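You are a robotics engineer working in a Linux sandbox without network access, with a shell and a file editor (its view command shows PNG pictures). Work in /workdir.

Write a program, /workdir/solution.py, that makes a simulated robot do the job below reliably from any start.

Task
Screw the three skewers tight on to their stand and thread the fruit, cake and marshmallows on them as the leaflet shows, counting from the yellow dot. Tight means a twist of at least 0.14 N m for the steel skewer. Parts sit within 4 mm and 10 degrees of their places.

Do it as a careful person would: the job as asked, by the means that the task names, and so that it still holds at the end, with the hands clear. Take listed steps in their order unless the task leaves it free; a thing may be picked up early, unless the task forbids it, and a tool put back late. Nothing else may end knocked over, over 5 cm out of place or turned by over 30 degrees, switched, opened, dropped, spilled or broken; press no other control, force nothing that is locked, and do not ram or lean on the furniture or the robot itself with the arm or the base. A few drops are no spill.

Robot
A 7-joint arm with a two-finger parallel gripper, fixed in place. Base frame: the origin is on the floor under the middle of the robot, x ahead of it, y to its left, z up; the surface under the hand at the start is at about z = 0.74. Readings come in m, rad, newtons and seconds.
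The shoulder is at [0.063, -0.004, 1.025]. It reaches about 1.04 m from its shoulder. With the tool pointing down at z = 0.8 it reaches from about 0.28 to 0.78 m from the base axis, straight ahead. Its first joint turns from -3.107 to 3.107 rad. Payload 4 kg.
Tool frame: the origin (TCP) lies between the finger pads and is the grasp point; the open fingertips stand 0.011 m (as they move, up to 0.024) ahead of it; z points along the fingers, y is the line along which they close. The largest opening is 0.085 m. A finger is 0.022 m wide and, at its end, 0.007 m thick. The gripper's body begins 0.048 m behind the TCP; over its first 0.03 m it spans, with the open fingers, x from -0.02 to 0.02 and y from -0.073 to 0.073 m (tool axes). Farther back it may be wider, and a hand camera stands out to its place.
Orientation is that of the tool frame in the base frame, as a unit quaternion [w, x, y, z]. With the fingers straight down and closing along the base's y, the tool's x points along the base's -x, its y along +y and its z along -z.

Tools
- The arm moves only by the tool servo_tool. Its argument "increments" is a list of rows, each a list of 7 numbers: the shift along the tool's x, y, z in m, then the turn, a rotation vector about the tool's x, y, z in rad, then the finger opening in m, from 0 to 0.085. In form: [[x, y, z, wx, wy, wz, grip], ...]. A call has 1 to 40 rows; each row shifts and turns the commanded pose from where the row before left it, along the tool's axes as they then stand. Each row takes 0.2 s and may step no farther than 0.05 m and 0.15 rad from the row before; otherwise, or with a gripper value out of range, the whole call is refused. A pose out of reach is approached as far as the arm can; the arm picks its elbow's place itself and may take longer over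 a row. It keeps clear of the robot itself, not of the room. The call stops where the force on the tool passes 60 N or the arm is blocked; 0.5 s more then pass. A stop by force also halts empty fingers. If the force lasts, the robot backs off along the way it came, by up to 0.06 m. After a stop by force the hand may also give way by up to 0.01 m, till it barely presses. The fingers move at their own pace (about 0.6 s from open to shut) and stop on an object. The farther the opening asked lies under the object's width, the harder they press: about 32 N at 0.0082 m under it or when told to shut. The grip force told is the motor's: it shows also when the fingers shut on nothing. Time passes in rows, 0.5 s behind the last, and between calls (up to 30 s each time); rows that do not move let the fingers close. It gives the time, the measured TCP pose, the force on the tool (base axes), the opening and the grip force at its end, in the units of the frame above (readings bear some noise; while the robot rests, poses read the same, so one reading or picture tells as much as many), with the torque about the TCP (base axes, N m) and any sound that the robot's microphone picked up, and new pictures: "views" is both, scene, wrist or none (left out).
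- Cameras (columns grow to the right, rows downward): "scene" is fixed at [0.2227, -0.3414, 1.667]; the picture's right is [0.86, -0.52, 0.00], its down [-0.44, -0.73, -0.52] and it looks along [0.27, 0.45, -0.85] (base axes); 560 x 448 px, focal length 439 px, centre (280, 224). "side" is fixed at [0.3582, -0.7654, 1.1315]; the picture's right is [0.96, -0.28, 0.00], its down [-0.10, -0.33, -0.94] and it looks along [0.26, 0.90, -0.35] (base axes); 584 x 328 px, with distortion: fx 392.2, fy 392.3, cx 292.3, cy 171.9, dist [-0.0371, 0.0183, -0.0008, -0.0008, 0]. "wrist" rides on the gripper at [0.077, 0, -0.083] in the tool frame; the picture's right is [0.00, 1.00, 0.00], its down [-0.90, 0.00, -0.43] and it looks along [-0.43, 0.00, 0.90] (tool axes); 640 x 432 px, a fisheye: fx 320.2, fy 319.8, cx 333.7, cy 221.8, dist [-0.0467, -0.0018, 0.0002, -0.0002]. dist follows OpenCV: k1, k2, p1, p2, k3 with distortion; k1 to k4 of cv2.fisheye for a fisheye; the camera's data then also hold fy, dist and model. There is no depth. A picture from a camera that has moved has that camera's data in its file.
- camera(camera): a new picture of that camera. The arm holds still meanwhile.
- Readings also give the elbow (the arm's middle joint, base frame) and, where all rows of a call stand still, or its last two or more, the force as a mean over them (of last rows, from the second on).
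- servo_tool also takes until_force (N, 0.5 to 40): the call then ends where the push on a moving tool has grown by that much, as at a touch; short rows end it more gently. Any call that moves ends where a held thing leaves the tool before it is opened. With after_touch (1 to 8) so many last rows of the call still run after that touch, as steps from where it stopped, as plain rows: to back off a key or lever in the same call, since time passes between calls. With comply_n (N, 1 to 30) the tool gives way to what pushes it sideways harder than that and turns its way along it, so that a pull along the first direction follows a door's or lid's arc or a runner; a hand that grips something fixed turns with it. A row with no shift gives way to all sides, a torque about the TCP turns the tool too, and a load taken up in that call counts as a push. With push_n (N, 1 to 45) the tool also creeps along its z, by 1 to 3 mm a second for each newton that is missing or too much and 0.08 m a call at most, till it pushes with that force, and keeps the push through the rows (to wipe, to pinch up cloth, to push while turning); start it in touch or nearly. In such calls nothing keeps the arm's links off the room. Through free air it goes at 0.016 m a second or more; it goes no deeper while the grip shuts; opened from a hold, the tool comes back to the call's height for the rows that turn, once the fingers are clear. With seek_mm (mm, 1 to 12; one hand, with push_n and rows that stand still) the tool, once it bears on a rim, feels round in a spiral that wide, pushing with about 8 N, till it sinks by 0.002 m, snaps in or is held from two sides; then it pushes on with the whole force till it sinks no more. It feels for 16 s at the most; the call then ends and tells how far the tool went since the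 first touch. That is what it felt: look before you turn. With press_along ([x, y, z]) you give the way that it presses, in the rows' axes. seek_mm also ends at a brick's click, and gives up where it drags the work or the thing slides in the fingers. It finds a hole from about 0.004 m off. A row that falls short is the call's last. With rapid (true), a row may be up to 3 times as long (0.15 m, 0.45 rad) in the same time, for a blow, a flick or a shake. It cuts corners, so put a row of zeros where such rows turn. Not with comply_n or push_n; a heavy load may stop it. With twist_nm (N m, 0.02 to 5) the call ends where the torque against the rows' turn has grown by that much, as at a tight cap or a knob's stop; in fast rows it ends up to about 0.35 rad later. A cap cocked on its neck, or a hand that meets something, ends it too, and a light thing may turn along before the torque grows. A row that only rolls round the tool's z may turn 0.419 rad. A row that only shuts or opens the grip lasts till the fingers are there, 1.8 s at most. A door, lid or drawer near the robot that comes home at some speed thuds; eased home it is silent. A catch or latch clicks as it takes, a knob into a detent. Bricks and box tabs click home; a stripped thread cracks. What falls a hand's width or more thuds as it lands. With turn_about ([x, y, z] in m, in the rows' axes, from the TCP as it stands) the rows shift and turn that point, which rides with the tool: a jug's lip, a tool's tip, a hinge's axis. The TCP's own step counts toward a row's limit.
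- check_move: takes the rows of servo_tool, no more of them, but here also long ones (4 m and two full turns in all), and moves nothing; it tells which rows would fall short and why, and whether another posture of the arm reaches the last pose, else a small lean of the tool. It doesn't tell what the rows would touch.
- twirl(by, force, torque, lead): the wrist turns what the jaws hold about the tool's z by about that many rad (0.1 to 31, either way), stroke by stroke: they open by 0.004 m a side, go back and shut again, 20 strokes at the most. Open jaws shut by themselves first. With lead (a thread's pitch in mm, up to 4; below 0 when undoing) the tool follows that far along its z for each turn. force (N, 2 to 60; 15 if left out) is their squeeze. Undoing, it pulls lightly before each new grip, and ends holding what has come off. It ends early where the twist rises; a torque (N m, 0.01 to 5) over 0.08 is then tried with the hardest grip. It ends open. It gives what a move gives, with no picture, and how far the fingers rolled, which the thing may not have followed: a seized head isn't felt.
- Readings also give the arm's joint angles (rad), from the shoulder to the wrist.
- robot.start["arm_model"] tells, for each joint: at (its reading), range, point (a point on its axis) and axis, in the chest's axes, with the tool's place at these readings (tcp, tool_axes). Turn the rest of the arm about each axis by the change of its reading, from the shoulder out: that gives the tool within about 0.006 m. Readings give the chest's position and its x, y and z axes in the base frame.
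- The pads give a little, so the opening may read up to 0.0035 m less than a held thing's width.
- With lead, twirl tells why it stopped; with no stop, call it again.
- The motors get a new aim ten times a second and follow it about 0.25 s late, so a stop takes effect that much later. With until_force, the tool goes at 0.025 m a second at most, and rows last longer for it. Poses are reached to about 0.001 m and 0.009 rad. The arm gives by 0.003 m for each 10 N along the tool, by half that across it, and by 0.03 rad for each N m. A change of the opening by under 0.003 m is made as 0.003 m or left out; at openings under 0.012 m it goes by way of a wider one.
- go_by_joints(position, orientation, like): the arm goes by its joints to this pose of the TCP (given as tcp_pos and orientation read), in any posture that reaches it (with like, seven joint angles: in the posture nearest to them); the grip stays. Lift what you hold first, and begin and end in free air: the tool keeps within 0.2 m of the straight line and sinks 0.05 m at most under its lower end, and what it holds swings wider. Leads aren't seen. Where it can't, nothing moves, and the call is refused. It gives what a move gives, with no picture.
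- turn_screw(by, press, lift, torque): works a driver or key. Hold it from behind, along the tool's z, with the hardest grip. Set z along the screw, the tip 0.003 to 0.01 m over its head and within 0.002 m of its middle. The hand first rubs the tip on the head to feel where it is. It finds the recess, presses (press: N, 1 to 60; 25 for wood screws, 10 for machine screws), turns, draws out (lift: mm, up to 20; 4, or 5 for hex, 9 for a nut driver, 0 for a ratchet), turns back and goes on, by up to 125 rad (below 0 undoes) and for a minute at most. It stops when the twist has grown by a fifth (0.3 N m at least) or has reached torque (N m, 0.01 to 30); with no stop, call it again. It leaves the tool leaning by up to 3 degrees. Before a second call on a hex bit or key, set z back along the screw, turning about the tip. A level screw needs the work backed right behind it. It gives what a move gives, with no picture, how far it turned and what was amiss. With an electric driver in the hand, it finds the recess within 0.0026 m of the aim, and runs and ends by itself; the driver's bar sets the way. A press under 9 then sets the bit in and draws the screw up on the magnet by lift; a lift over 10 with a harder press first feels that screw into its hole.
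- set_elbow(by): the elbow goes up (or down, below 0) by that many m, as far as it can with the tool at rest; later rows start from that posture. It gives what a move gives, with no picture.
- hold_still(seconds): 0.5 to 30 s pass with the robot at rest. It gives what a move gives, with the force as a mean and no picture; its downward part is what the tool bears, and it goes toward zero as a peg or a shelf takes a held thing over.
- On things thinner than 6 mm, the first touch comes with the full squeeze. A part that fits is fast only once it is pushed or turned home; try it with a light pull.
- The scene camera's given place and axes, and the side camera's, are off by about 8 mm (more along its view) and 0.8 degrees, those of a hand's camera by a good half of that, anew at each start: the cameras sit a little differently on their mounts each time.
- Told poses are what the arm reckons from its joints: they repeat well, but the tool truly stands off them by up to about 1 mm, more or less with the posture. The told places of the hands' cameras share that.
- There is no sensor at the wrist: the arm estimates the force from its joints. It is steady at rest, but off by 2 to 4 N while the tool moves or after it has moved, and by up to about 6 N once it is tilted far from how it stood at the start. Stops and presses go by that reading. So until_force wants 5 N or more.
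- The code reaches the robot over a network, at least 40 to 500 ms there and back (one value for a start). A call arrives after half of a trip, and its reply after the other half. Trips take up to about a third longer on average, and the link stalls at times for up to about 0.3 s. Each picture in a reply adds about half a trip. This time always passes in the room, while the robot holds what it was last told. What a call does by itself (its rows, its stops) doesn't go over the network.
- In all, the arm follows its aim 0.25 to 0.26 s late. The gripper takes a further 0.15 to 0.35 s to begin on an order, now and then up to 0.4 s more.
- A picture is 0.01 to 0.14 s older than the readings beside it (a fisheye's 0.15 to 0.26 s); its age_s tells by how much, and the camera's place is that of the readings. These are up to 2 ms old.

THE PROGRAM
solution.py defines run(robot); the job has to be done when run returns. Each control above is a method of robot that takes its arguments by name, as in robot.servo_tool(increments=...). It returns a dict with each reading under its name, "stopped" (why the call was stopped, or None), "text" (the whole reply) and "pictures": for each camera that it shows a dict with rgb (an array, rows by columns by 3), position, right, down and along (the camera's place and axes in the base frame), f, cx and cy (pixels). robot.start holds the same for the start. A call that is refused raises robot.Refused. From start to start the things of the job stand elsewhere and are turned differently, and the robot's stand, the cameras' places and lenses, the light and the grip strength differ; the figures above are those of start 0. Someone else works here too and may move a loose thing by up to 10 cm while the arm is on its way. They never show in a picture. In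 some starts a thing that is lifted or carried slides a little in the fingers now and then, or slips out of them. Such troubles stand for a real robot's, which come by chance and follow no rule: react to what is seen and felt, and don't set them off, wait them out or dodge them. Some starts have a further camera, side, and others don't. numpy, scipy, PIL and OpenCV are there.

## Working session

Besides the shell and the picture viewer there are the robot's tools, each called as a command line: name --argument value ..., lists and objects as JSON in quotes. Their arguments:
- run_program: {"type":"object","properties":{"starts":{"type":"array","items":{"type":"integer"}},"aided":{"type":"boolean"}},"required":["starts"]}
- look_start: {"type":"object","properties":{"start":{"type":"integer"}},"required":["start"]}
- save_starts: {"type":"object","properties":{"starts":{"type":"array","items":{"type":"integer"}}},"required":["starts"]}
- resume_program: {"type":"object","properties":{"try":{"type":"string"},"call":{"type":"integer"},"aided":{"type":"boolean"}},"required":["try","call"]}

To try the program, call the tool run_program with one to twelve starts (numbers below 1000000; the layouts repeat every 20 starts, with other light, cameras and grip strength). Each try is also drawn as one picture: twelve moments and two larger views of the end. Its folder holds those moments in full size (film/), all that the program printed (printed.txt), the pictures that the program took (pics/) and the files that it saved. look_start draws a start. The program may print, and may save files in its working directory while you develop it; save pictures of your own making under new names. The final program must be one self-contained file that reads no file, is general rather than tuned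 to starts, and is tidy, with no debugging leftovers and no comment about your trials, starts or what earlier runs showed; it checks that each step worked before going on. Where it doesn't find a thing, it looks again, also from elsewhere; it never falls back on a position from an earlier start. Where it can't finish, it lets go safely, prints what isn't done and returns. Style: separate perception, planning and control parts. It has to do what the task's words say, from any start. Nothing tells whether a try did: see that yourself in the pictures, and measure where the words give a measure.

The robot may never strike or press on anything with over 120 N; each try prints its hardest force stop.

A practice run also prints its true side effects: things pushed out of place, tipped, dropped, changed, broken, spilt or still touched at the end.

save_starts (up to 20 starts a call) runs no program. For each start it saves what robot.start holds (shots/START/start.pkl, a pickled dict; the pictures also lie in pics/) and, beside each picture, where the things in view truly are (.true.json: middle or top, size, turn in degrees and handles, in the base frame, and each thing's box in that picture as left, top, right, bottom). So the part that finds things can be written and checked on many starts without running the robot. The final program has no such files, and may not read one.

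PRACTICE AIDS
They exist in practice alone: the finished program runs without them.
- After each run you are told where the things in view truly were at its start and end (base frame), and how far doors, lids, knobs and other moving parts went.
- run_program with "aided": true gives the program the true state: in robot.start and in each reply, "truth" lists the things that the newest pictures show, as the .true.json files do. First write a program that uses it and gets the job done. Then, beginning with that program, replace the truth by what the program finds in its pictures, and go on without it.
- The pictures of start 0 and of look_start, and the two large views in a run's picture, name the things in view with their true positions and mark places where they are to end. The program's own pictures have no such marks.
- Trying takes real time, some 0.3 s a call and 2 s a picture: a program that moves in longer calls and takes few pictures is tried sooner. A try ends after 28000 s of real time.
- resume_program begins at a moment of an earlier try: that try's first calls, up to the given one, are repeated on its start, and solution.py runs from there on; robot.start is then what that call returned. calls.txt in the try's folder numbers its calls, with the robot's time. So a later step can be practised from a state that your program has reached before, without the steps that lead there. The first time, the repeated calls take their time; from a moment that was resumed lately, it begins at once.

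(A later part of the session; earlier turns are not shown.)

```bash
cd /workdir && cat src/d_ctrl.py src/c_plan1.py
```

```text
# ======================================================================================
# Control
# ======================================================================================

class Setback(Exception):
    """A step did not work out; the job looks again and decides what to do next."""


class Arm:
    """Moves the hand and keeps its newest readings."""

    FELL_SHORT, FELT_FORCE, LOST_HOLD = "out of reach", "as much as was asked", "left the tool"
    GIVE = 0.03     # rad for each N m

    def __init__(self, robot):
        self.robot = robot
        self.kinematics = Kinematics(robot.start)
        self.router = Router(self.kinematics)
        self.opening = min(robot.start["grip_width"], 0.085)
        self.note(robot.start)

    def note(self, reply):
        w, x, y, z = reply["orientation"]
        self.pose = Pose(np.array(reply["tcp_pos"]), Rotation.from_quat([x, y, z, w]).as_matrix())
        self.joints = np.array(reply["joint angles"])
        self.width, self.squeeze = round(max(reply["grip_width"], 0.0), 3), reply["gripper_force"]

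    def call(self, control, **arguments):
        try:
            reply = getattr(self.robot, control)(**arguments)
        except self.robot.Refused as refusal:
            raise Setback(f"{control} was refused: {refusal}") from None
        self.note(reply)
        return reply

    def servo(self, rows, **options):
        """Runs rows of servo_tool; gives why they stopped early, if they did."""
        for first in range(0, len(rows), 40):
            increments = [[*map(float, row), self.opening] for row in rows[first:first + 40]]
            reply = self.call("servo_tool", increments=increments, views="none", **options)
            if reply["stopped"] or self.FELL_SHORT in reply["text"]:
                return reply["stopped"] or self.FELL_SHORT
        return None

    def rest(self):
        self.call("hold_still", seconds=0.5)

    def set_opening(self, opening):
        self.opening = float(np.clip(opening, 0.0, 0.085))
        self.servo(np.zeros((1, 6)))

    def is_near(self, pose, distance, angle):
        return (np.linalg.norm(pose.p - self.pose.p) < distance
                and np.linalg.norm(turn_between(self.pose.R, pose.R)) < angle)

    def try_slide(self, goal, step=0.02, **options):
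        """Goes straight toward a pose; gives why it stopped early, if it did.

        The arm may take a light grip for a lost one, so it goes on; the job's next look tells.
        """
        for _ in range(6):
            shift, spin = goal.p - self.pose.p, turn_between(self.pose.R, goal.R)
            count = int(max(np.linalg.norm(shift) / step, np.linalg.norm(spin) / 0.1)) + 1
            stop = self.servo([[*shift @ self.pose.R @ turn(spin * k / count) / count, *spin / count]
                               for k in range(count)], **options)
            if not stop or self.LOST_HOLD not in stop:
                break
        return stop

    def slide(self, goal, step=0.02):
        if stop := self.try_slide(goal, step):
            raise Setback(stop)

    def reach(self, goal):
        """Goes straight to a pose, and takes up what the arm lacks of it."""
        self.slide(goal)
        for _ in range(4):
            if not self.is_near(goal, 0.0007, 0.008):
                self.slide(Pose(goal.p + 0.3 * (self.pose.p - goal.p), goal.R))

    def feel_toward(self, goal, force=6.0):
        """Goes straight toward a pose until something is really in the way; gives how far it is left off."""
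        for _ in range(6):
            before = self.pose.p
            stop = self.try_slide(goal, 0.005, until_force=force)
            if stop and self.FELT_FORCE not in stop:
                raise Setback(stop)
            if not stop or np.linalg.norm(self.pose.p - before) < 0.0015:
                break
        return np.linalg.norm(goal.p - self.pose.p)

    def travel(self, goal, posture, solids, load):
        """Goes by the joints to a pose, round the solids."""
        stops = self.router.route(self.joints, posture, np.vstack([hand_balls(self.width), load]), solids)
        if stops is None:
            raise Setback("no clear way for the arm")
        for q in stops[:-1]:
            self.swing(self.kinematics.pose(q), q)
        self.swing(goal, posture)

    def swing(self, pose, posture, retries=3):
        """One move by the joints; if the arm refuses it, the same in two halves."""
        x, y, z, w = Rotation.from_matrix(pose.R).as_quat().tolist()
        try:
            stop = self.call("go_by_joints", position=pose.p.tolist(), orientation=[w, x, y, z],
                             like=posture.tolist())["stopped"]
        except Setback:
            if not retries:
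                raise
            halfway = (self.joints + posture) / 2
            self.swing(self.kinematics.pose(halfway), halfway, retries - 1)
        else:
            if not stop:
                return
            if not retries or self.LOST_HOLD not in stop:
                raise Setback(stop)
        self.swing(pose, posture, retries - 1)

    def holds_steel(self):
        """Tells whether the shut jaws are kept apart by a rod or a knob."""
        return self.width > SKEWER.ROD_RADIUS

    def pinch(self, width, doubt=0.0):
        """Closes on a soft piece, which may be wider by the doubt, in steps until the pads just feel it.

        Asked for a millimetre less than the piece's width, the jaws would crush it; and as they
        make no small steps, they open before each try. A piece that jams askew gets the same try again.
        """
        closed = width + doubt - 0.0004
        for _ in range(16 + int(doubt / 0.0003)):
            if abs(self.opening - closed - 0.0055) > 0.002:
                self.set_opening(closed + 0.0045)
            self.set_opening(closed)
            squeeze = self.squeeze
            self.rest()
            squeeze = max(squeeze, self.squeeze)
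            if self.width < closed + 0.002:
                if squeeze > 0.55 or closed < width - 0.0026:
                    return
                closed -= 0.00033 if squeeze < 0.25 else 0.00012

    def twirl(self, angle):
        """Spins what stands between the open jaws along its thread, clockwise as the hand sees it."""
        for _ in range(6):
            reply = self.call("twirl", by=float(max(angle, 1.0)), force=20.0, lead=1.0)
            angle -= reply["fingers rolled"]
            if reply["stopped"] or angle < 0.5:
                break
        self.opening = self.width

    def twist(self, point, angle):
        """Turns the hand about the upright through a point; gives its heading after each short step."""
        steps, centre, headings = int(abs(angle) / 0.08) + 1, self.pose.local(point).tolist(), []
        rows = [[0, 0, 0, *UP @ self.pose.R * angle / steps / 2]] * 2
        for _ in range(steps):
            stop = self.servo(rows, turn_about=centre)
            if stop and self.LOST_HOLD not in stop:
                raise Setback(stop)
            headings.append(np.arctan2(self.pose.R[1, 1], self.pose.R[0, 1]))
        return np.array(headings)

    def wrench(self, point, stroke):
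        """One clockwise stroke on what is between the jaws, and back with them open; gives the twist.

        The arm's torque reading is too rough for that. But the arm gives under a twist, and so
        lags behind the headings that it passes freely on the way back.
        """
        opening = self.opening
        self.set_opening(0.0)
        try:
            there = self.twist(point, -stroke)
        finally:
            self.set_opening(opening)
        back = self.twist(point, stroke)
        due = stroke * np.arange(1, len(there) + 1) / len(there)
        lags = wrap(there + due - back[-1]) - wrap(back + due[::-1] - due[0] - back[-1]).mean()
        return np.convolve(lags, np.ones(4) / 4, "valid").max() / self.GIVE


class Eye:
    """The hand's camera, with what is known of its mount and its colour cast."""

    def __init__(self, arm):
        self.arm, self.mount, self.tint = arm, Pose(np.zeros(3)), None

    def look(self):
        self.arm.rest()
        picture = self.arm.robot.camera(camera="wrist")["pictures"]["wrist"]
        view = View(picture, self.arm.pose, self.arm.width, self.mount)
        if self.tint is not None:
            view.sort_colours(self.tint)
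        return view


# ======================================================================================
# Planning
# ======================================================================================

class Kinematics:
    """The arm as a chain of turning joints, with its inverse in closed form."""

    SWIVELS = np.array([0.0, 0.35, -0.35, 0.7, -0.7])

    def __init__(self, start):
        model, chest = start["arm_model"], np.array(start["chest axes"])
        self.readings = np.array(model["at"])
        self.limits = np.array(model["range"])
        self.points = start["chest position"] + np.array([*model["point"], model["tcp"]]) @ chest
        self.axes = unit(np.array(model["axis"]) @ chest)
        self.tool = (np.array(model["tool_axes"]) @ chest).T
        (upright,), (self.upright_tool,) = self.forward(np.zeros((1, 7)))
        self.shoulder = np.array([*upright[0, :2], upright[1, 2]])
        self.upper, self.fore, self.hand = np.diff(upright[[1, 3, 5, 7], 2])

    def forward(self, q):
        """Places of the seven joints and the TCP, and the tool's axes, for rows of angles."""
        R = np.eye(3)
        places = [np.tile(self.points[0], (len(q), 1))]
        for j in range(7):
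            R = R @ turn((q[:, [j]] - self.readings[j]) * self.axes[j])
            places.append(places[-1] + R @ (self.points[j + 1] - self.points[j]))
        return np.stack(places, 1), R @ self.tool

    def pose(self, q):
        places, R = self.forward(q[None])
        return Pose(places[0, -1], R[0])

    def postures(self, p, R):
        """Elbow-up joint angles (..., 10, 7) for tool poses, and their room to the joints' ends."""
        p, R = p[..., None, :], R[..., None, :, :]
        d = p - self.hand * R[..., 2] - self.shoulder
        cos4 = ((d * d).sum(-1) - self.upper ** 2 - self.fore ** 2) / (2 * self.upper * self.fore)
        q4, q3 = np.broadcast_arrays(np.arccos(np.clip(cos4, -1, 1)), self.SWIVELS)
        out, up = self.fore * np.sin(q4), self.upper + self.fore * np.cos(q4)
        ahead, aside = out * np.cos(q3), -out * np.sin(q3)
        q2 = np.arccos(np.clip(d[..., 2] / np.hypot(ahead, up), -1, 1)) - np.arctan2(ahead, up)
        q1 = wrap(np.arctan2(d[..., 1], d[..., 0])
                  - np.arctan2(aside, ahead * np.cos(q2) + up * np.sin(q2)))
        forearm = about(2, q1) @ about(1, q2) @ about(2, -q3) @ about(1, q4)
        W = np.swapaxes(forearm, -1, -2) @ R @ self.upright_tool.T
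        q5 = -np.arctan2(W[..., 1, 2], W[..., 0, 2])
        q6 = np.arccos(np.clip(W[..., 2, 2], -1, 1))
        q7 = -np.arctan2(W[..., 2, 1], -W[..., 2, 0])
        arm = [q1, q2, q3, q4]
        q = np.concatenate([np.stack(arm + [q5, q6, q7], -1),
                            np.stack(arm + [wrap(q5 + np.pi), -q6, wrap(q7 + np.pi)], -1)], -2)
        return q, np.minimum(q - self.limits[:, 0], self.limits[:, 1] - q).min(-1)

    def strain(self, q):
        """How awkward postures are: near a joint's end, stretched, or with the elbow swung out."""
        room = np.minimum(q - self.limits[:, 0], self.limits[:, 1] - q)
        wanted = np.array([0.3, 0.3, 0.3, 0.25, 0.7, 0.3, 0.7])
        tight = 12 * np.maximum(1 - room / wanted, 0) ** 2
        stretched = 4 * np.maximum(0.7 - q[..., 3], 0)
        cost = (tight.sum(-1) + stretched + 1.5 * np.abs(q[..., 2])
                + 0.15 * (q[..., 4] ** 2 + q[..., 6] ** 2) + 2 * np.maximum(np.abs(q[..., 0]) - 1.4, 0))
        return np.where((room.min(-1) > 0.04) & (q[..., 3] > 0.22), cost, np.inf)

    def ease(self, p, R):
        """Least strain along paths of tool poses (..., k, 3), and the postures (..., k, 7) that have it."""
        q = self.postures(p, R)[0]
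        swing = np.abs(np.diff(q, axis=-3)).max(-1).sum(-2)
        cost = self.strain(q).max(-2) + np.maximum(swing - 0.8, 0) ** 2
        best = np.argmin(cost, -1)[..., None]
        return (np.take_along_axis(cost, best, -1)[..., 0],
                np.take_along_axis(q, best[..., None, None], -2)[..., 0, :])


def fingertip(opening):
    """How far the fingertips stand ahead of the TCP."""
    return np.sqrt(0.057 ** 2 - (opening / 2 - 0.006) ** 2) - 0.033


@cache
def pad_balls(opening):
    """Balls (x, y, z, radius; tool frame) that fill the two fingers."""
    y, z = opening / 2, fingertip(opening)
    side = np.vstack([
        balls(0.0005, (-0.0105, 0, 0.0105), (y + 0.0005, y + 0.0065), (z - 0.0005,)),
        balls(0.0035, (-0.0075, 0, 0.0075), (y + 0.0035,), z - np.linspace(0.0035, 0.034, 6)),
        balls(0.004, (-0.007, 0, 0.007), (y + 0.010,), z - np.linspace(0.010, 0.032, 4))])
    return np.vstack([side, side * (1, -1, 1, 1)])


@cache
def body_balls(opening):
    """Balls that fill the rest of the hand: linkage, body, cable box, cameras and wrist."""
    y, z = opening / 2, fingertip(opening)
    crank = (0.060 + 0.07 * opening, -0.066 - 0.25 * opening)
    side = np.vstack(
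        [chain(0.007, (x, y + 0.007, z - 0.044), (x, 0.015, -0.068), 4) for x in (-0.0125, 0, 0.0125)]
        + [chain(0.008, (x, y + 0.024, z - 0.048), (x, *crank), 5) for x in (-0.007, 0.007)]
        + [balls(0.013, (0,), (0.04,), (-0.078,))])
    ring = [(0.028 * np.cos(a), 0.028 * np.sin(a), -0.099, 0.011) for a in np.arange(10) * np.pi / 5]
    return np.vstack([
        side, side * (1, -1, 1, 1), ring,
        balls(0.008, (-0.012, 0, 0.012), (-0.012, 0, 0.012), (-0.056,)),
        balls(0.020, (0,), (-0.015, 0.015), (-0.075,)),
        balls(0.010, (-0.045,), (-0.010, 0.010), (-0.086, -0.099, -0.112)),
        balls(0.011, (0,), (-0.009, 0.009), (0,))[[0, 1] * 4]
        + np.repeat([(0.074, 0, -0.098, 0), (0.088, 0, -0.091, 0),
                     (0.079, 0, -0.108, 0), (0.093, 0, -0.101, 0)], 2, 0),
        chain(0.008, (0.040, 0, -0.122), (0.068, 0, -0.108), 4),
        balls(0.015, (0.050, 0.072), (-0.035, -0.012, 0.012, 0.035), (-0.150,)),
        chain(0.041, (0, 0, -0.130), (0, 0, -0.190), 4),
        chain(0.050, (0, 0, -0.220), (0, 0, -0.280), 3),
        [(0, 0, -0.310, 0.065)]])


def hand_balls(opening):
    return np.vstack([pad_balls(opening), body_balls(opening)])


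class Router:
    """Finds ways in joint space that keep arm, hand and load clear of the solids."""

    MARGIN = 0.03

    def __init__(self, kinematics):
        self.kinematics = kinematics
        self.random = np.random.default_rng(0)

    def link_gaps(self, q, solids):
        places, _ = self.kinematics.forward(q)
        links = [np.linspace(places[:, a], places[:, b], 6, axis=1) for a, b in ((1, 3), (3, 5))]
        return gap(np.concatenate(links, 1), 0.06, solids, 2 * self.MARGIN)

    def gaps(self, q, shape, solids):
        places, R = self.kinematics.forward(q)
        hand = tool_gap(places[:, -1], R, shape, solids, 2 * self.MARGIN)
        column = np.linalg.norm(places[:, -1, :2] - self.kinematics.shoulder[:2], axis=1) - 0.22
        return np.minimum(np.minimum(hand, column), self.link_gaps(q, solids))

    def sweep(self, a, b):
        """Postures from a to b, so close that the hand moves about a centimetre between them."""
        coarse, _ = self.kinematics.forward(np.linspace(a, b, 6))
        travel = np.linalg.norm(np.diff(coarse[:, -1], axis=0), axis=1).sum()
        return np.linspace(a, b, 3 + int((travel + 0.1 * np.abs(b - a)[4:].max()) / 0.012))

    def detours(self, start, goal):
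        """Lists of postures to pass on the way, the plainest first."""
        yield []
        raise_arm = np.array([0, -1.0, 0, 0, 0, 0, 0])
        for by in (0.12, 0.25, 0.4, 0.6, 0.8):
            yield [(start + goal) / 2 + by * raise_arm]
            yield [start + by * raise_arm, goal + by * raise_arm]
            for share in (0.25, 0.75):
                yield [start + share * (goal - start) + by * raise_arm]
        for _ in range(120):
            yield [end + self.random.uniform(0.1, 0.7) * raise_arm + self.random.normal(0, 0.25, 7)
                   for end in (start, goal)]

    def route(self, start, goal, shape, solids):
        """Postures to go through, in legs that the arm takes straight; None if there is no way."""
        first, last = self.gaps(np.array([start, goal]), shape, solids)
        origin, target = self.kinematics.pose(start).p, self.kinematics.pose(goal).p
        low, high = self.kinematics.limits.T
        for passes in self.detours(start, goal):
            stops = [start, *(np.clip(q, low + 0.1, high - 0.1) for q in passes), goal]
            sweeps = [self.sweep(a, b) for a, b in zip(stops, stops[1:])]
            q = np.vstack(sweeps)
            tcp = self.kinematics.forward(q)[0][:, -1]
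            needed = np.minimum(first - 0.003 + 0.15 * np.linalg.norm(tcp - origin, axis=1),
                                last - 0.003 + 0.15 * np.linalg.norm(tcp - target, axis=1))
            if np.all(self.gaps(q, shape, solids) >= np.minimum(needed, self.MARGIN)):
                return [q for sweep in sweeps for q in self.legs(sweep)]
        return None

    def legs(self, sweep):
        """Splits a sweep until the TCP neither strays nor sinks much within a leg."""
        tcp = self.kinematics.forward(sweep)[0][:, -1]
        strays = np.linalg.norm(tcp - np.linspace(tcp[0], tcp[-1], len(tcp)), axis=1).max()
        sinks = min(tcp[0, 2], tcp[-1, 2]) - tcp[:, 2].min()
        if strays < 0.12 and sinks < 0.025:
            return [sweep[-1]]
        middle = len(sweep) // 2
        return self.legs(sweep[:middle + 1]) + self.legs(sweep[middle:])
```

```bash
cd /workdir && ls runs | tr '\n' ' '; echo
```

```text
002_start0 003_start0 004_start20 005_start40 006_start40 007_start0 008_start0 009_start0 010_start0 011_start0 012_start0 013_start0 014_start0 015_start0 016_start0 016_start1 016_start10 016_start11 016_start13 016_start18 016_start2 016_start3 016_start4 016_start6 016_start7 016_start8 017_start0 018_start0 019_start0 019_start5 019_start9 020_start12 020_start5 020_start9 021_start5 022_start12 022_start29 022_start5 023_start5 024_start5 025_start10 025_start20 025_start4 025_start6 026_start21 026_start22 026_start23 026_start27 026_start28 026_start31 027_start33 027_start35 027_start36 027_start37 027_start38 027_start39 027_start43 027_start47 028_start37 029_start39 029_start40 029_start41 029_start43 029_start44 029_start45 
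```

run_program --starts '[64,50,54,57]' --aided true

```text
start 64: the program ran to its end; ended at 2001 s after 1159 calls; force stops 0; side effects: none; picture: runs/030_start64/film.png
truly, at the start (base frame, m): cake cube middle [0.707, 0.293, 0.754], turned -164.0 degrees; cored strawberry middle [0.58, 0.37, 0.754], turned 75.0 degrees; marshmallow middle [0.733, 0.213, 0.753], turned -47.0 degrees; pineapple chunk middle [0.852, -0.156, 0.75], turned -129.0 degrees; melon round middle [0.588, -0.092, 0.763], turned 111.0 degrees; pineapple chunk middle [0.529, 0.11, 0.75], turned 44.0 degrees; cake cube middle [0.793, 0.485, 0.765], turned 165.0 degrees; melon round middle [0.727, -0.302, 0.751], turned -131.0 degrees; marshmallow middle [0.524, 0.27, 0.753], turned -45.0 degrees; cored strawberry middle [0.719, 0.58, 0.754], turned -53.0 degrees; melon round middle [0.78, 0.059, 0.751], turned -144.0 degrees; marshmallow middle [0.758, 0.165, 0.753], turned 87.0 degrees; cake cube middle [0.549, 0.527, 0.753], turned -128.0 degrees; cored strawberry middle [0.529, 0.452, 0.754], turned -34.0 degrees; pineapple chunk middle [0.601, -0.257, 0.75], turned 31.0 degrees; steel skewer middle [0.728, 0.076, 0.749], turned 87.0 degrees
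truly, at the end (base frame, m): cake cube middle [0.633, 0.071, 0.837], turned 0.0 degrees; cored strawberry middle [0.634, 0.15, 0.884], turned -81.0 degrees; marshmallow middle [0.634, 0.15, 0.857], turned -118.0 degrees; pineapple chunk middle [0.633, 0.07, 0.888], turned -90.0 degrees; melon round middle [0.633, 0.07, 0.787], turned 98.0 degrees; pineapple chunk middle [0.633, 0.23, 0.866], turned -1.0 degrees; cake cube middle [0.634, 0.149, 0.809], turned 87.0 degrees; melon round middle [0.635, 0.15, 0.833], turned -104.0 degrees; marshmallow middle [0.635, 0.07, 0.811], turned -60.0 degrees; cored strawberry middle [0.634, 0.07, 0.864], turned -32.0 degrees; melon round middle [0.634, 0.23, 0.887], turned -142.0 degrees; marshmallow middle [0.633, 0.23, 0.843], turned 159.0 degrees; cake cube middle [0.634, 0.231, 0.789], turned -178.0 degrees; cored strawberry middle [0.635, 0.23, 0.816], turned -36.0 degrees; pineapple chunk middle [0.635, 0.15, 0.786], turned 90.0 degrees; steel skewer middle [0.634, 0.23, 0.837], turned 175.0 degrees
340 set skewer 2 on its stud: things are no longer where they were seen
2001 All three skewers are screwed on and threaded.

start 50: the program ran to its end; ended at 1871 s after 1077 calls; force stops 0; side effects: none; picture: runs/030_start50/film.png
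truly, at the start (base frame, m): cake cube middle [0.62, 0.132, 0.765], turned -118.0 degrees; cored strawberry middle [0.658, 0.231, 0.754], turned -111.0 degrees; marshmallow middle [0.68, -0.058, 0.753], turned -51.0 degrees; pineapple chunk middle [0.625, -0.359, 0.75], turned -94.0 degrees; melon round middle [0.717, -0.199, 0.751], turned -2.0 degrees; pineapple chunk middle [0.737, -0.291, 0.75], turned 71.0 degrees; cake cube middle [0.761, -0.122, 0.753], turned -6.0 degrees; melon round middle [0.64, -0.45, 0.763], turned 139.0 degrees; marshmallow middle [0.675, 0.171, 0.765], turned 161.0 degrees; cored strawberry middle [0.477, 0.119, 0.754], turned -37.0 degrees; melon round middle [0.774, -0.439, 0.751], turned -104.0 degrees; marshmallow middle [0.731, 0.106, 0.753], turned 51.0 degrees; cake cube middle [0.491, 0.058, 0.754], turned -114.0 degrees; cored strawberry middle [0.754, 0.024, 0.754], turned -82.0 degrees; pineapple chunk middle [0.481, -0.438, 0.75], turned -145.0 degrees; steel skewer middle [0.75, -0.629, 0.755], turned 143.0 degrees
truly, at the end (base frame, m): cake cube middle [0.586, -0.12, 0.789], turned 93.0 degrees; cored strawberry middle [0.584, -0.119, 0.816], turned -168.0 degrees; marshmallow middle [0.585, -0.119, 0.843], turned -119.0 degrees; pineapple chunk middle [0.585, -0.28, 0.888], turned 0.0 degrees; melon round middle [0.585, -0.12, 0.887], turned -2.0 degrees; pineapple chunk middle [0.585, -0.12, 0.866], turned 90.0 degrees; cake cube middle [0.585, -0.2, 0.809], turned 1.0 degrees; melon round middle [0.585, -0.28, 0.787], turned 136.0 degrees; marshmallow middle [0.586, -0.279, 0.811], turned 133.0 degrees; cored strawberry middle [0.584, -0.199, 0.884], turned -68.0 degrees; melon round middle [0.585, -0.2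, 0.833], turned -87.0 degrees; marshmallow middle [0.585, -0.199, 0.857], turned 41.0 degrees; cake cube middle [0.586, -0.28, 0.837], turned -90.0 degrees; cored strawberry middle [0.584, -0.279, 0.864], turned -95.0 degrees; pineapple chunk middle [0.584, -0.2, 0.786], turned -90.0 degrees; steel skewer middle [0.585, -0.28, 0.837], turned -169.0 degrees
1871 All three skewers are screwed on and threaded.

start 54: the program ran to its end; ended at 1982 s after 1163 calls; force stops 0; side effects: none; picture: runs/030_start54/film.png
truly, at the start (base frame, m): cake cube middle [0.488, 0.184, 0.753], turned -128.0 degrees; cored strawberry middle [0.61, 0.419, 0.754], turned -34.0 degrees; marshmallow middle [0.666, 0.216, 0.765], turned 50.0 degrees; pineapple chunk middle [0.606, -0.211, 0.762], turned -5.0 degrees; melon round middle [0.745, 0.017, 0.751], turned 102.0 degrees; pineapple chunk middle [0.689, -0.142, 0.75], turned -139.0 degrees; cake cube middle [0.685, 0.138, 0.753], turned 26.0 degrees; melon round middle [0.699, -0.056, 0.751], turned -98.0 degrees; marshmallow middle [0.75, 0.338, 0.753], turned 5.0 degrees; cored strawberry middle [0.477, 0.239, 0.754], turned 98.0 degrees; melon round middle [0.454, -0.256, 0.751], turned -46.0 degrees; marshmallow middle [0.761, 0.181, 0.753], turned 11.0 degrees; cake cube middle [0.76, 0.104, 0.753], turned -15.0 degrees; cored strawberry middle [0.478, -0.007, 0.754], turned -54.0 degrees; pineapple chunk middle [0.744, -0.259, 0.75], turned -10.0 degrees; steel skewer middle [0.476, -0.335, 0.749], turned -37.0 degrees
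truly, at the end (base frame, m): cake cube middle [0.583, -0.081, 0.837], turned -180.0 degrees; cored strawberry middle [0.584, 0.079, 0.816], turned -116.0 degrees; marshmallow middle [0.584, -0.08, 0.811], turned 46.0 degrees; pineapple chunk middle [0.584, -0.001, 0.786], turned 1.0 degrees; melon round middle [0.584, 0.0, 0.833], turned 103.0 degrees; pineapple chunk middle [0.583, -0.08, 0.888], turned -89.0 degrees; cake cube middle [0.585, 0.0, 0.809], turned 88.0 degrees; melon round middle [0.584, 0.081, 0.887], turned -67.0 degrees; marshmallow middle [0.584, 0.081, 0.843], turned -16.0 degrees; cored strawberry middle [0.583, -0.08, 0.864], turned 54.0 degrees; melon round middle [0.584, -0.08, 0.787], turned 58.0 degrees; marshmallow middle [0.585, 0.0, 0.857], turned 39.0 degrees; cake cube middle [0.585, 0.079, 0.789], turned -96.0 degrees; cored strawberry middle [0.584, 0.0, 0.884], turned -37.0 degrees; pineapple chunk middle [0.585, 0.08, 0.866], turned -1.0 degrees; steel skewer middle [0.585, 0.08, 0.837], turned 150.0 degrees
342 set skewer 2 on its stud: the skewer is not in the hand
1982 All three skewers are screwed on and threaded.

start 57: the program ran to its end; ended at 2503 s after 1251 calls; force stops 0; side effects: none; picture: runs/030_start57/film.png
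truly, at the start (base frame, m): cake cube middle [0.49, 0.22, 0.753], turned -148.0 degrees; cored strawberry middle [0.693, 0.361, 0.766], turned -124.0 degrees; marshmallow middle [0.544, 0.355, 0.765], turned 56.0 degrees; pineapple chunk middle [0.803, -0.017, 0.75], turned 171.0 degrees; melon round middle [0.475, 0.014, 0.751], turned 108.0 degrees; pineapple chunk middle [0.681, -0.093, 0.75], turned 175.0 degrees; cake cube middle [0.766, 0.533, 0.753], turned 175.0 degrees; melon round middle [0.709, 0.182, 0.751], turned 3.0 degrees; marshmallow middle [0.561, 0.523, 0.765], turned 86.0 degrees; cored strawberry middle [0.461, 0.172, 0.754], turned 88.0 degrees; melon round middle [0.672, -0.03, 0.751], turned -59.0 degrees; marshmallow middle [0.505, 0.504, 0.753], turned 117.0 degrees; cake cube middle [0.755, 0.347, 0.753], turned -79.0 degrees; cored strawberry middle [0.498, 0.442, 0.754], turned 154.0 degrees; pineapple chunk middle [0.495, 0.107, 0.75], turned 149.0 degrees; steel skewer middle [0.786, -0.06, 0.749], turned 39.0 degrees
truly, at the end (base frame, m): cake cube middle [0.584, 0.229, 0.789], turned -87.0 degrees; cored strawberry middle [0.585, 0.23, 0.816], turned -147.0 degrees; marshmallow middle [0.585, 0.071, 0.811], turned 71.0 degrees; pineapple chunk middle [0.584, 0.23, 0.866], turned -180.0 degrees; melon round middle [0.586, 0.23, 0.887], turned 130.0 degrees; pineapple chunk middle [0.585, 0.15, 0.786], turned 179.0 degrees; cake cube middle [0.584, 0.07, 0.837], turned -93.0 degrees; melon round middle [0.585, 0.151, 0.833], turned -41.0 degrees; marshmallow middle [0.584, 0.23, 0.843], turned 59.0 degrees; cored strawberry middle [0.585, 0.071, 0.864], turned 65.0 degrees; melon round middle [0.584, 0.07, 0.787], turned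 -31.0 degrees; marshmallow middle [0.585, 0.15, 0.857], turned 130.0 degrees; cake cube middle [0.585, 0.15, 0.809], turned -94.0 degrees; cored strawberry middle [0.585, 0.151, 0.884], turned 173.0 degrees; pineapple chunk middle [0.585, 0.071, 0.888], turned 180.0 degrees; steel skewer middle [0.585, 0.07, 0.837], turned 166.0 degrees
92 find the stand and the parts: not all parts are in sight
2233 thread the melon on skewer 1: things are no longer where they were seen
2502 All three skewers are screwed on and threaded.
```

```bash
cd /workdir; for s in 64 50 54 57; do echo == $s; grep -E "PRINT|REFUSED|wrench|thud|crack|scene " runs/030_start$s/dev.txt | cut -c1-170 | awk '{printf "%s | ", $0} END {print ""}' | tr -s ' ' | cut -c1-1500; done; ls runs/030_start64
```

```text
== 64
 78.5 scene {} 2 boards 6.2s | 307.1 wrench 0.343 | 329.2 wrench 0.314 | 339.9 PRINT set skewer 2 on its stud: things are no longer where they were seen | 380.2 scene {} 2 boards 4.5s | 408.9 REFUSED go_by_joints it found no way there; nothing moved from [-0.26, 0.36, -0.0, 2.14, -1.07, 0.34, -1.73] [0.539, -0.032, 0.904] {'position': [0.596, 0.052, | 611.1 wrench 0.342 | 634.7 wrench 0.408 | 700.1 REFUSED go_by_joints it found no way there; nothing moved from [1.0, 0.48, -0.26, 1.97, -0.78, -0.03, -2.02] [0.254, 0.561, 0.927] {'position': [0.489, 0.314, 1 | 896.5 wrench 0.331 | 918.4 wrench 0.363 | 1087.4 call 542 servo_tool lower<thread [0.6228, 0.0744, 0.8347] [5.0, 0.1, -1.3] heard: thud | 1162.4 REFUSED go_by_joints it found no way there; nothing moved from [0.64, 0.22, 0.05, 1.02, 0.11, 0.81, 0.16] [0.623, 0.349, 1.397] {'position': [0.532, 0.601, 1.49 | 2001.1 PRINT All three skewers are screwed on and threaded. | 
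== 50
 75.6 scene {} 2 boards 4.4s | 296.3 wrench 0.484 | 317.5 wrench 0.433 | 565.4 wrench 0.316 | 585.0 wrench 0.524 | 850.5 wrench 0.53 | 871.4 wrench 0.509 | 1870.7 PRINT All three skewers are screwed on and threaded. | 
== 54
 75.3 scene {} 2 boards 5.0s | 295.6 wrench 0.221 | 315.6 wrench 0.343 | 342.4 PRINT set skewer 2 on its stud: the skewer is not in the hand | 396.4 scene {} 2 boards 4.8s | 615.7 wrench 0.321 | 635.2 wrench 0.347 | 863.1 wrench 0.349 | 882.9 wrench 0.394 | 1362.3 REFUSED go_by_joints it found no way there; nothing moved from [-0.32, 0.13, 0.0, 2.31, 1.7, -0.21, -1.46] [0.503, -0.08, 0.964] {'position': [0.492, -0.077, 1. | 1981.8 PRINT All three skewers are screwed on and threaded. | 
== 57
 92.0 scene {'mars': (2, 3)} 2 boards 6.0s | 92.0 PRINT find the stand and the parts: not all parts are in sight | 143.4 scene {} 2 boards 4.6s | 232.6 scene {} 2 boards 5.1s | 481.3 wrench 0.204 | 511.1 wrench 0.32 | 552.8 REFUSED go_by_joints it found no way there; nothing moved from [0.59, 0.48, -0.27, 1.64, -0.45, -0.07, 0.84] [0.564, 0.532, 1.103] {'position': [0.377, 0.31, 1. | 768.1 wrench 0.193 | 796.9 wrench 0.353 | 823.5 wrench 0.431 | 899.6 REFUSED go_by_joints it found no way there; nothing moved from [0.26, 0.1, 0.13, 1.59, -0.76, 0.04, -0.37] [0.713, 0.097, 1.362] {'position': [0.442, -0.065, 1. | 904.2 REFUSED go_by_joints it found no way there; nothing moved from [0.61, 0.15, 0.21, 1.96, -1.13, -0.84, -0.38] [0.654, 0.035, 1.268] {'position': [0.442, -0.065, | 1130.1 wrench 0.208 | 1156.6 wrench 0.347 | 2232.7 PRINT thread the melon on skewer 1: things are no longer where they were seen | 2275.0 scene {} 2 boards 1.3s | 2502.5 PRINT All three skewers are screwed on and threaded. | 
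calls.txt
dev.txt
film
film.png
log.pkl
pics
printed.txt
solution.py
```

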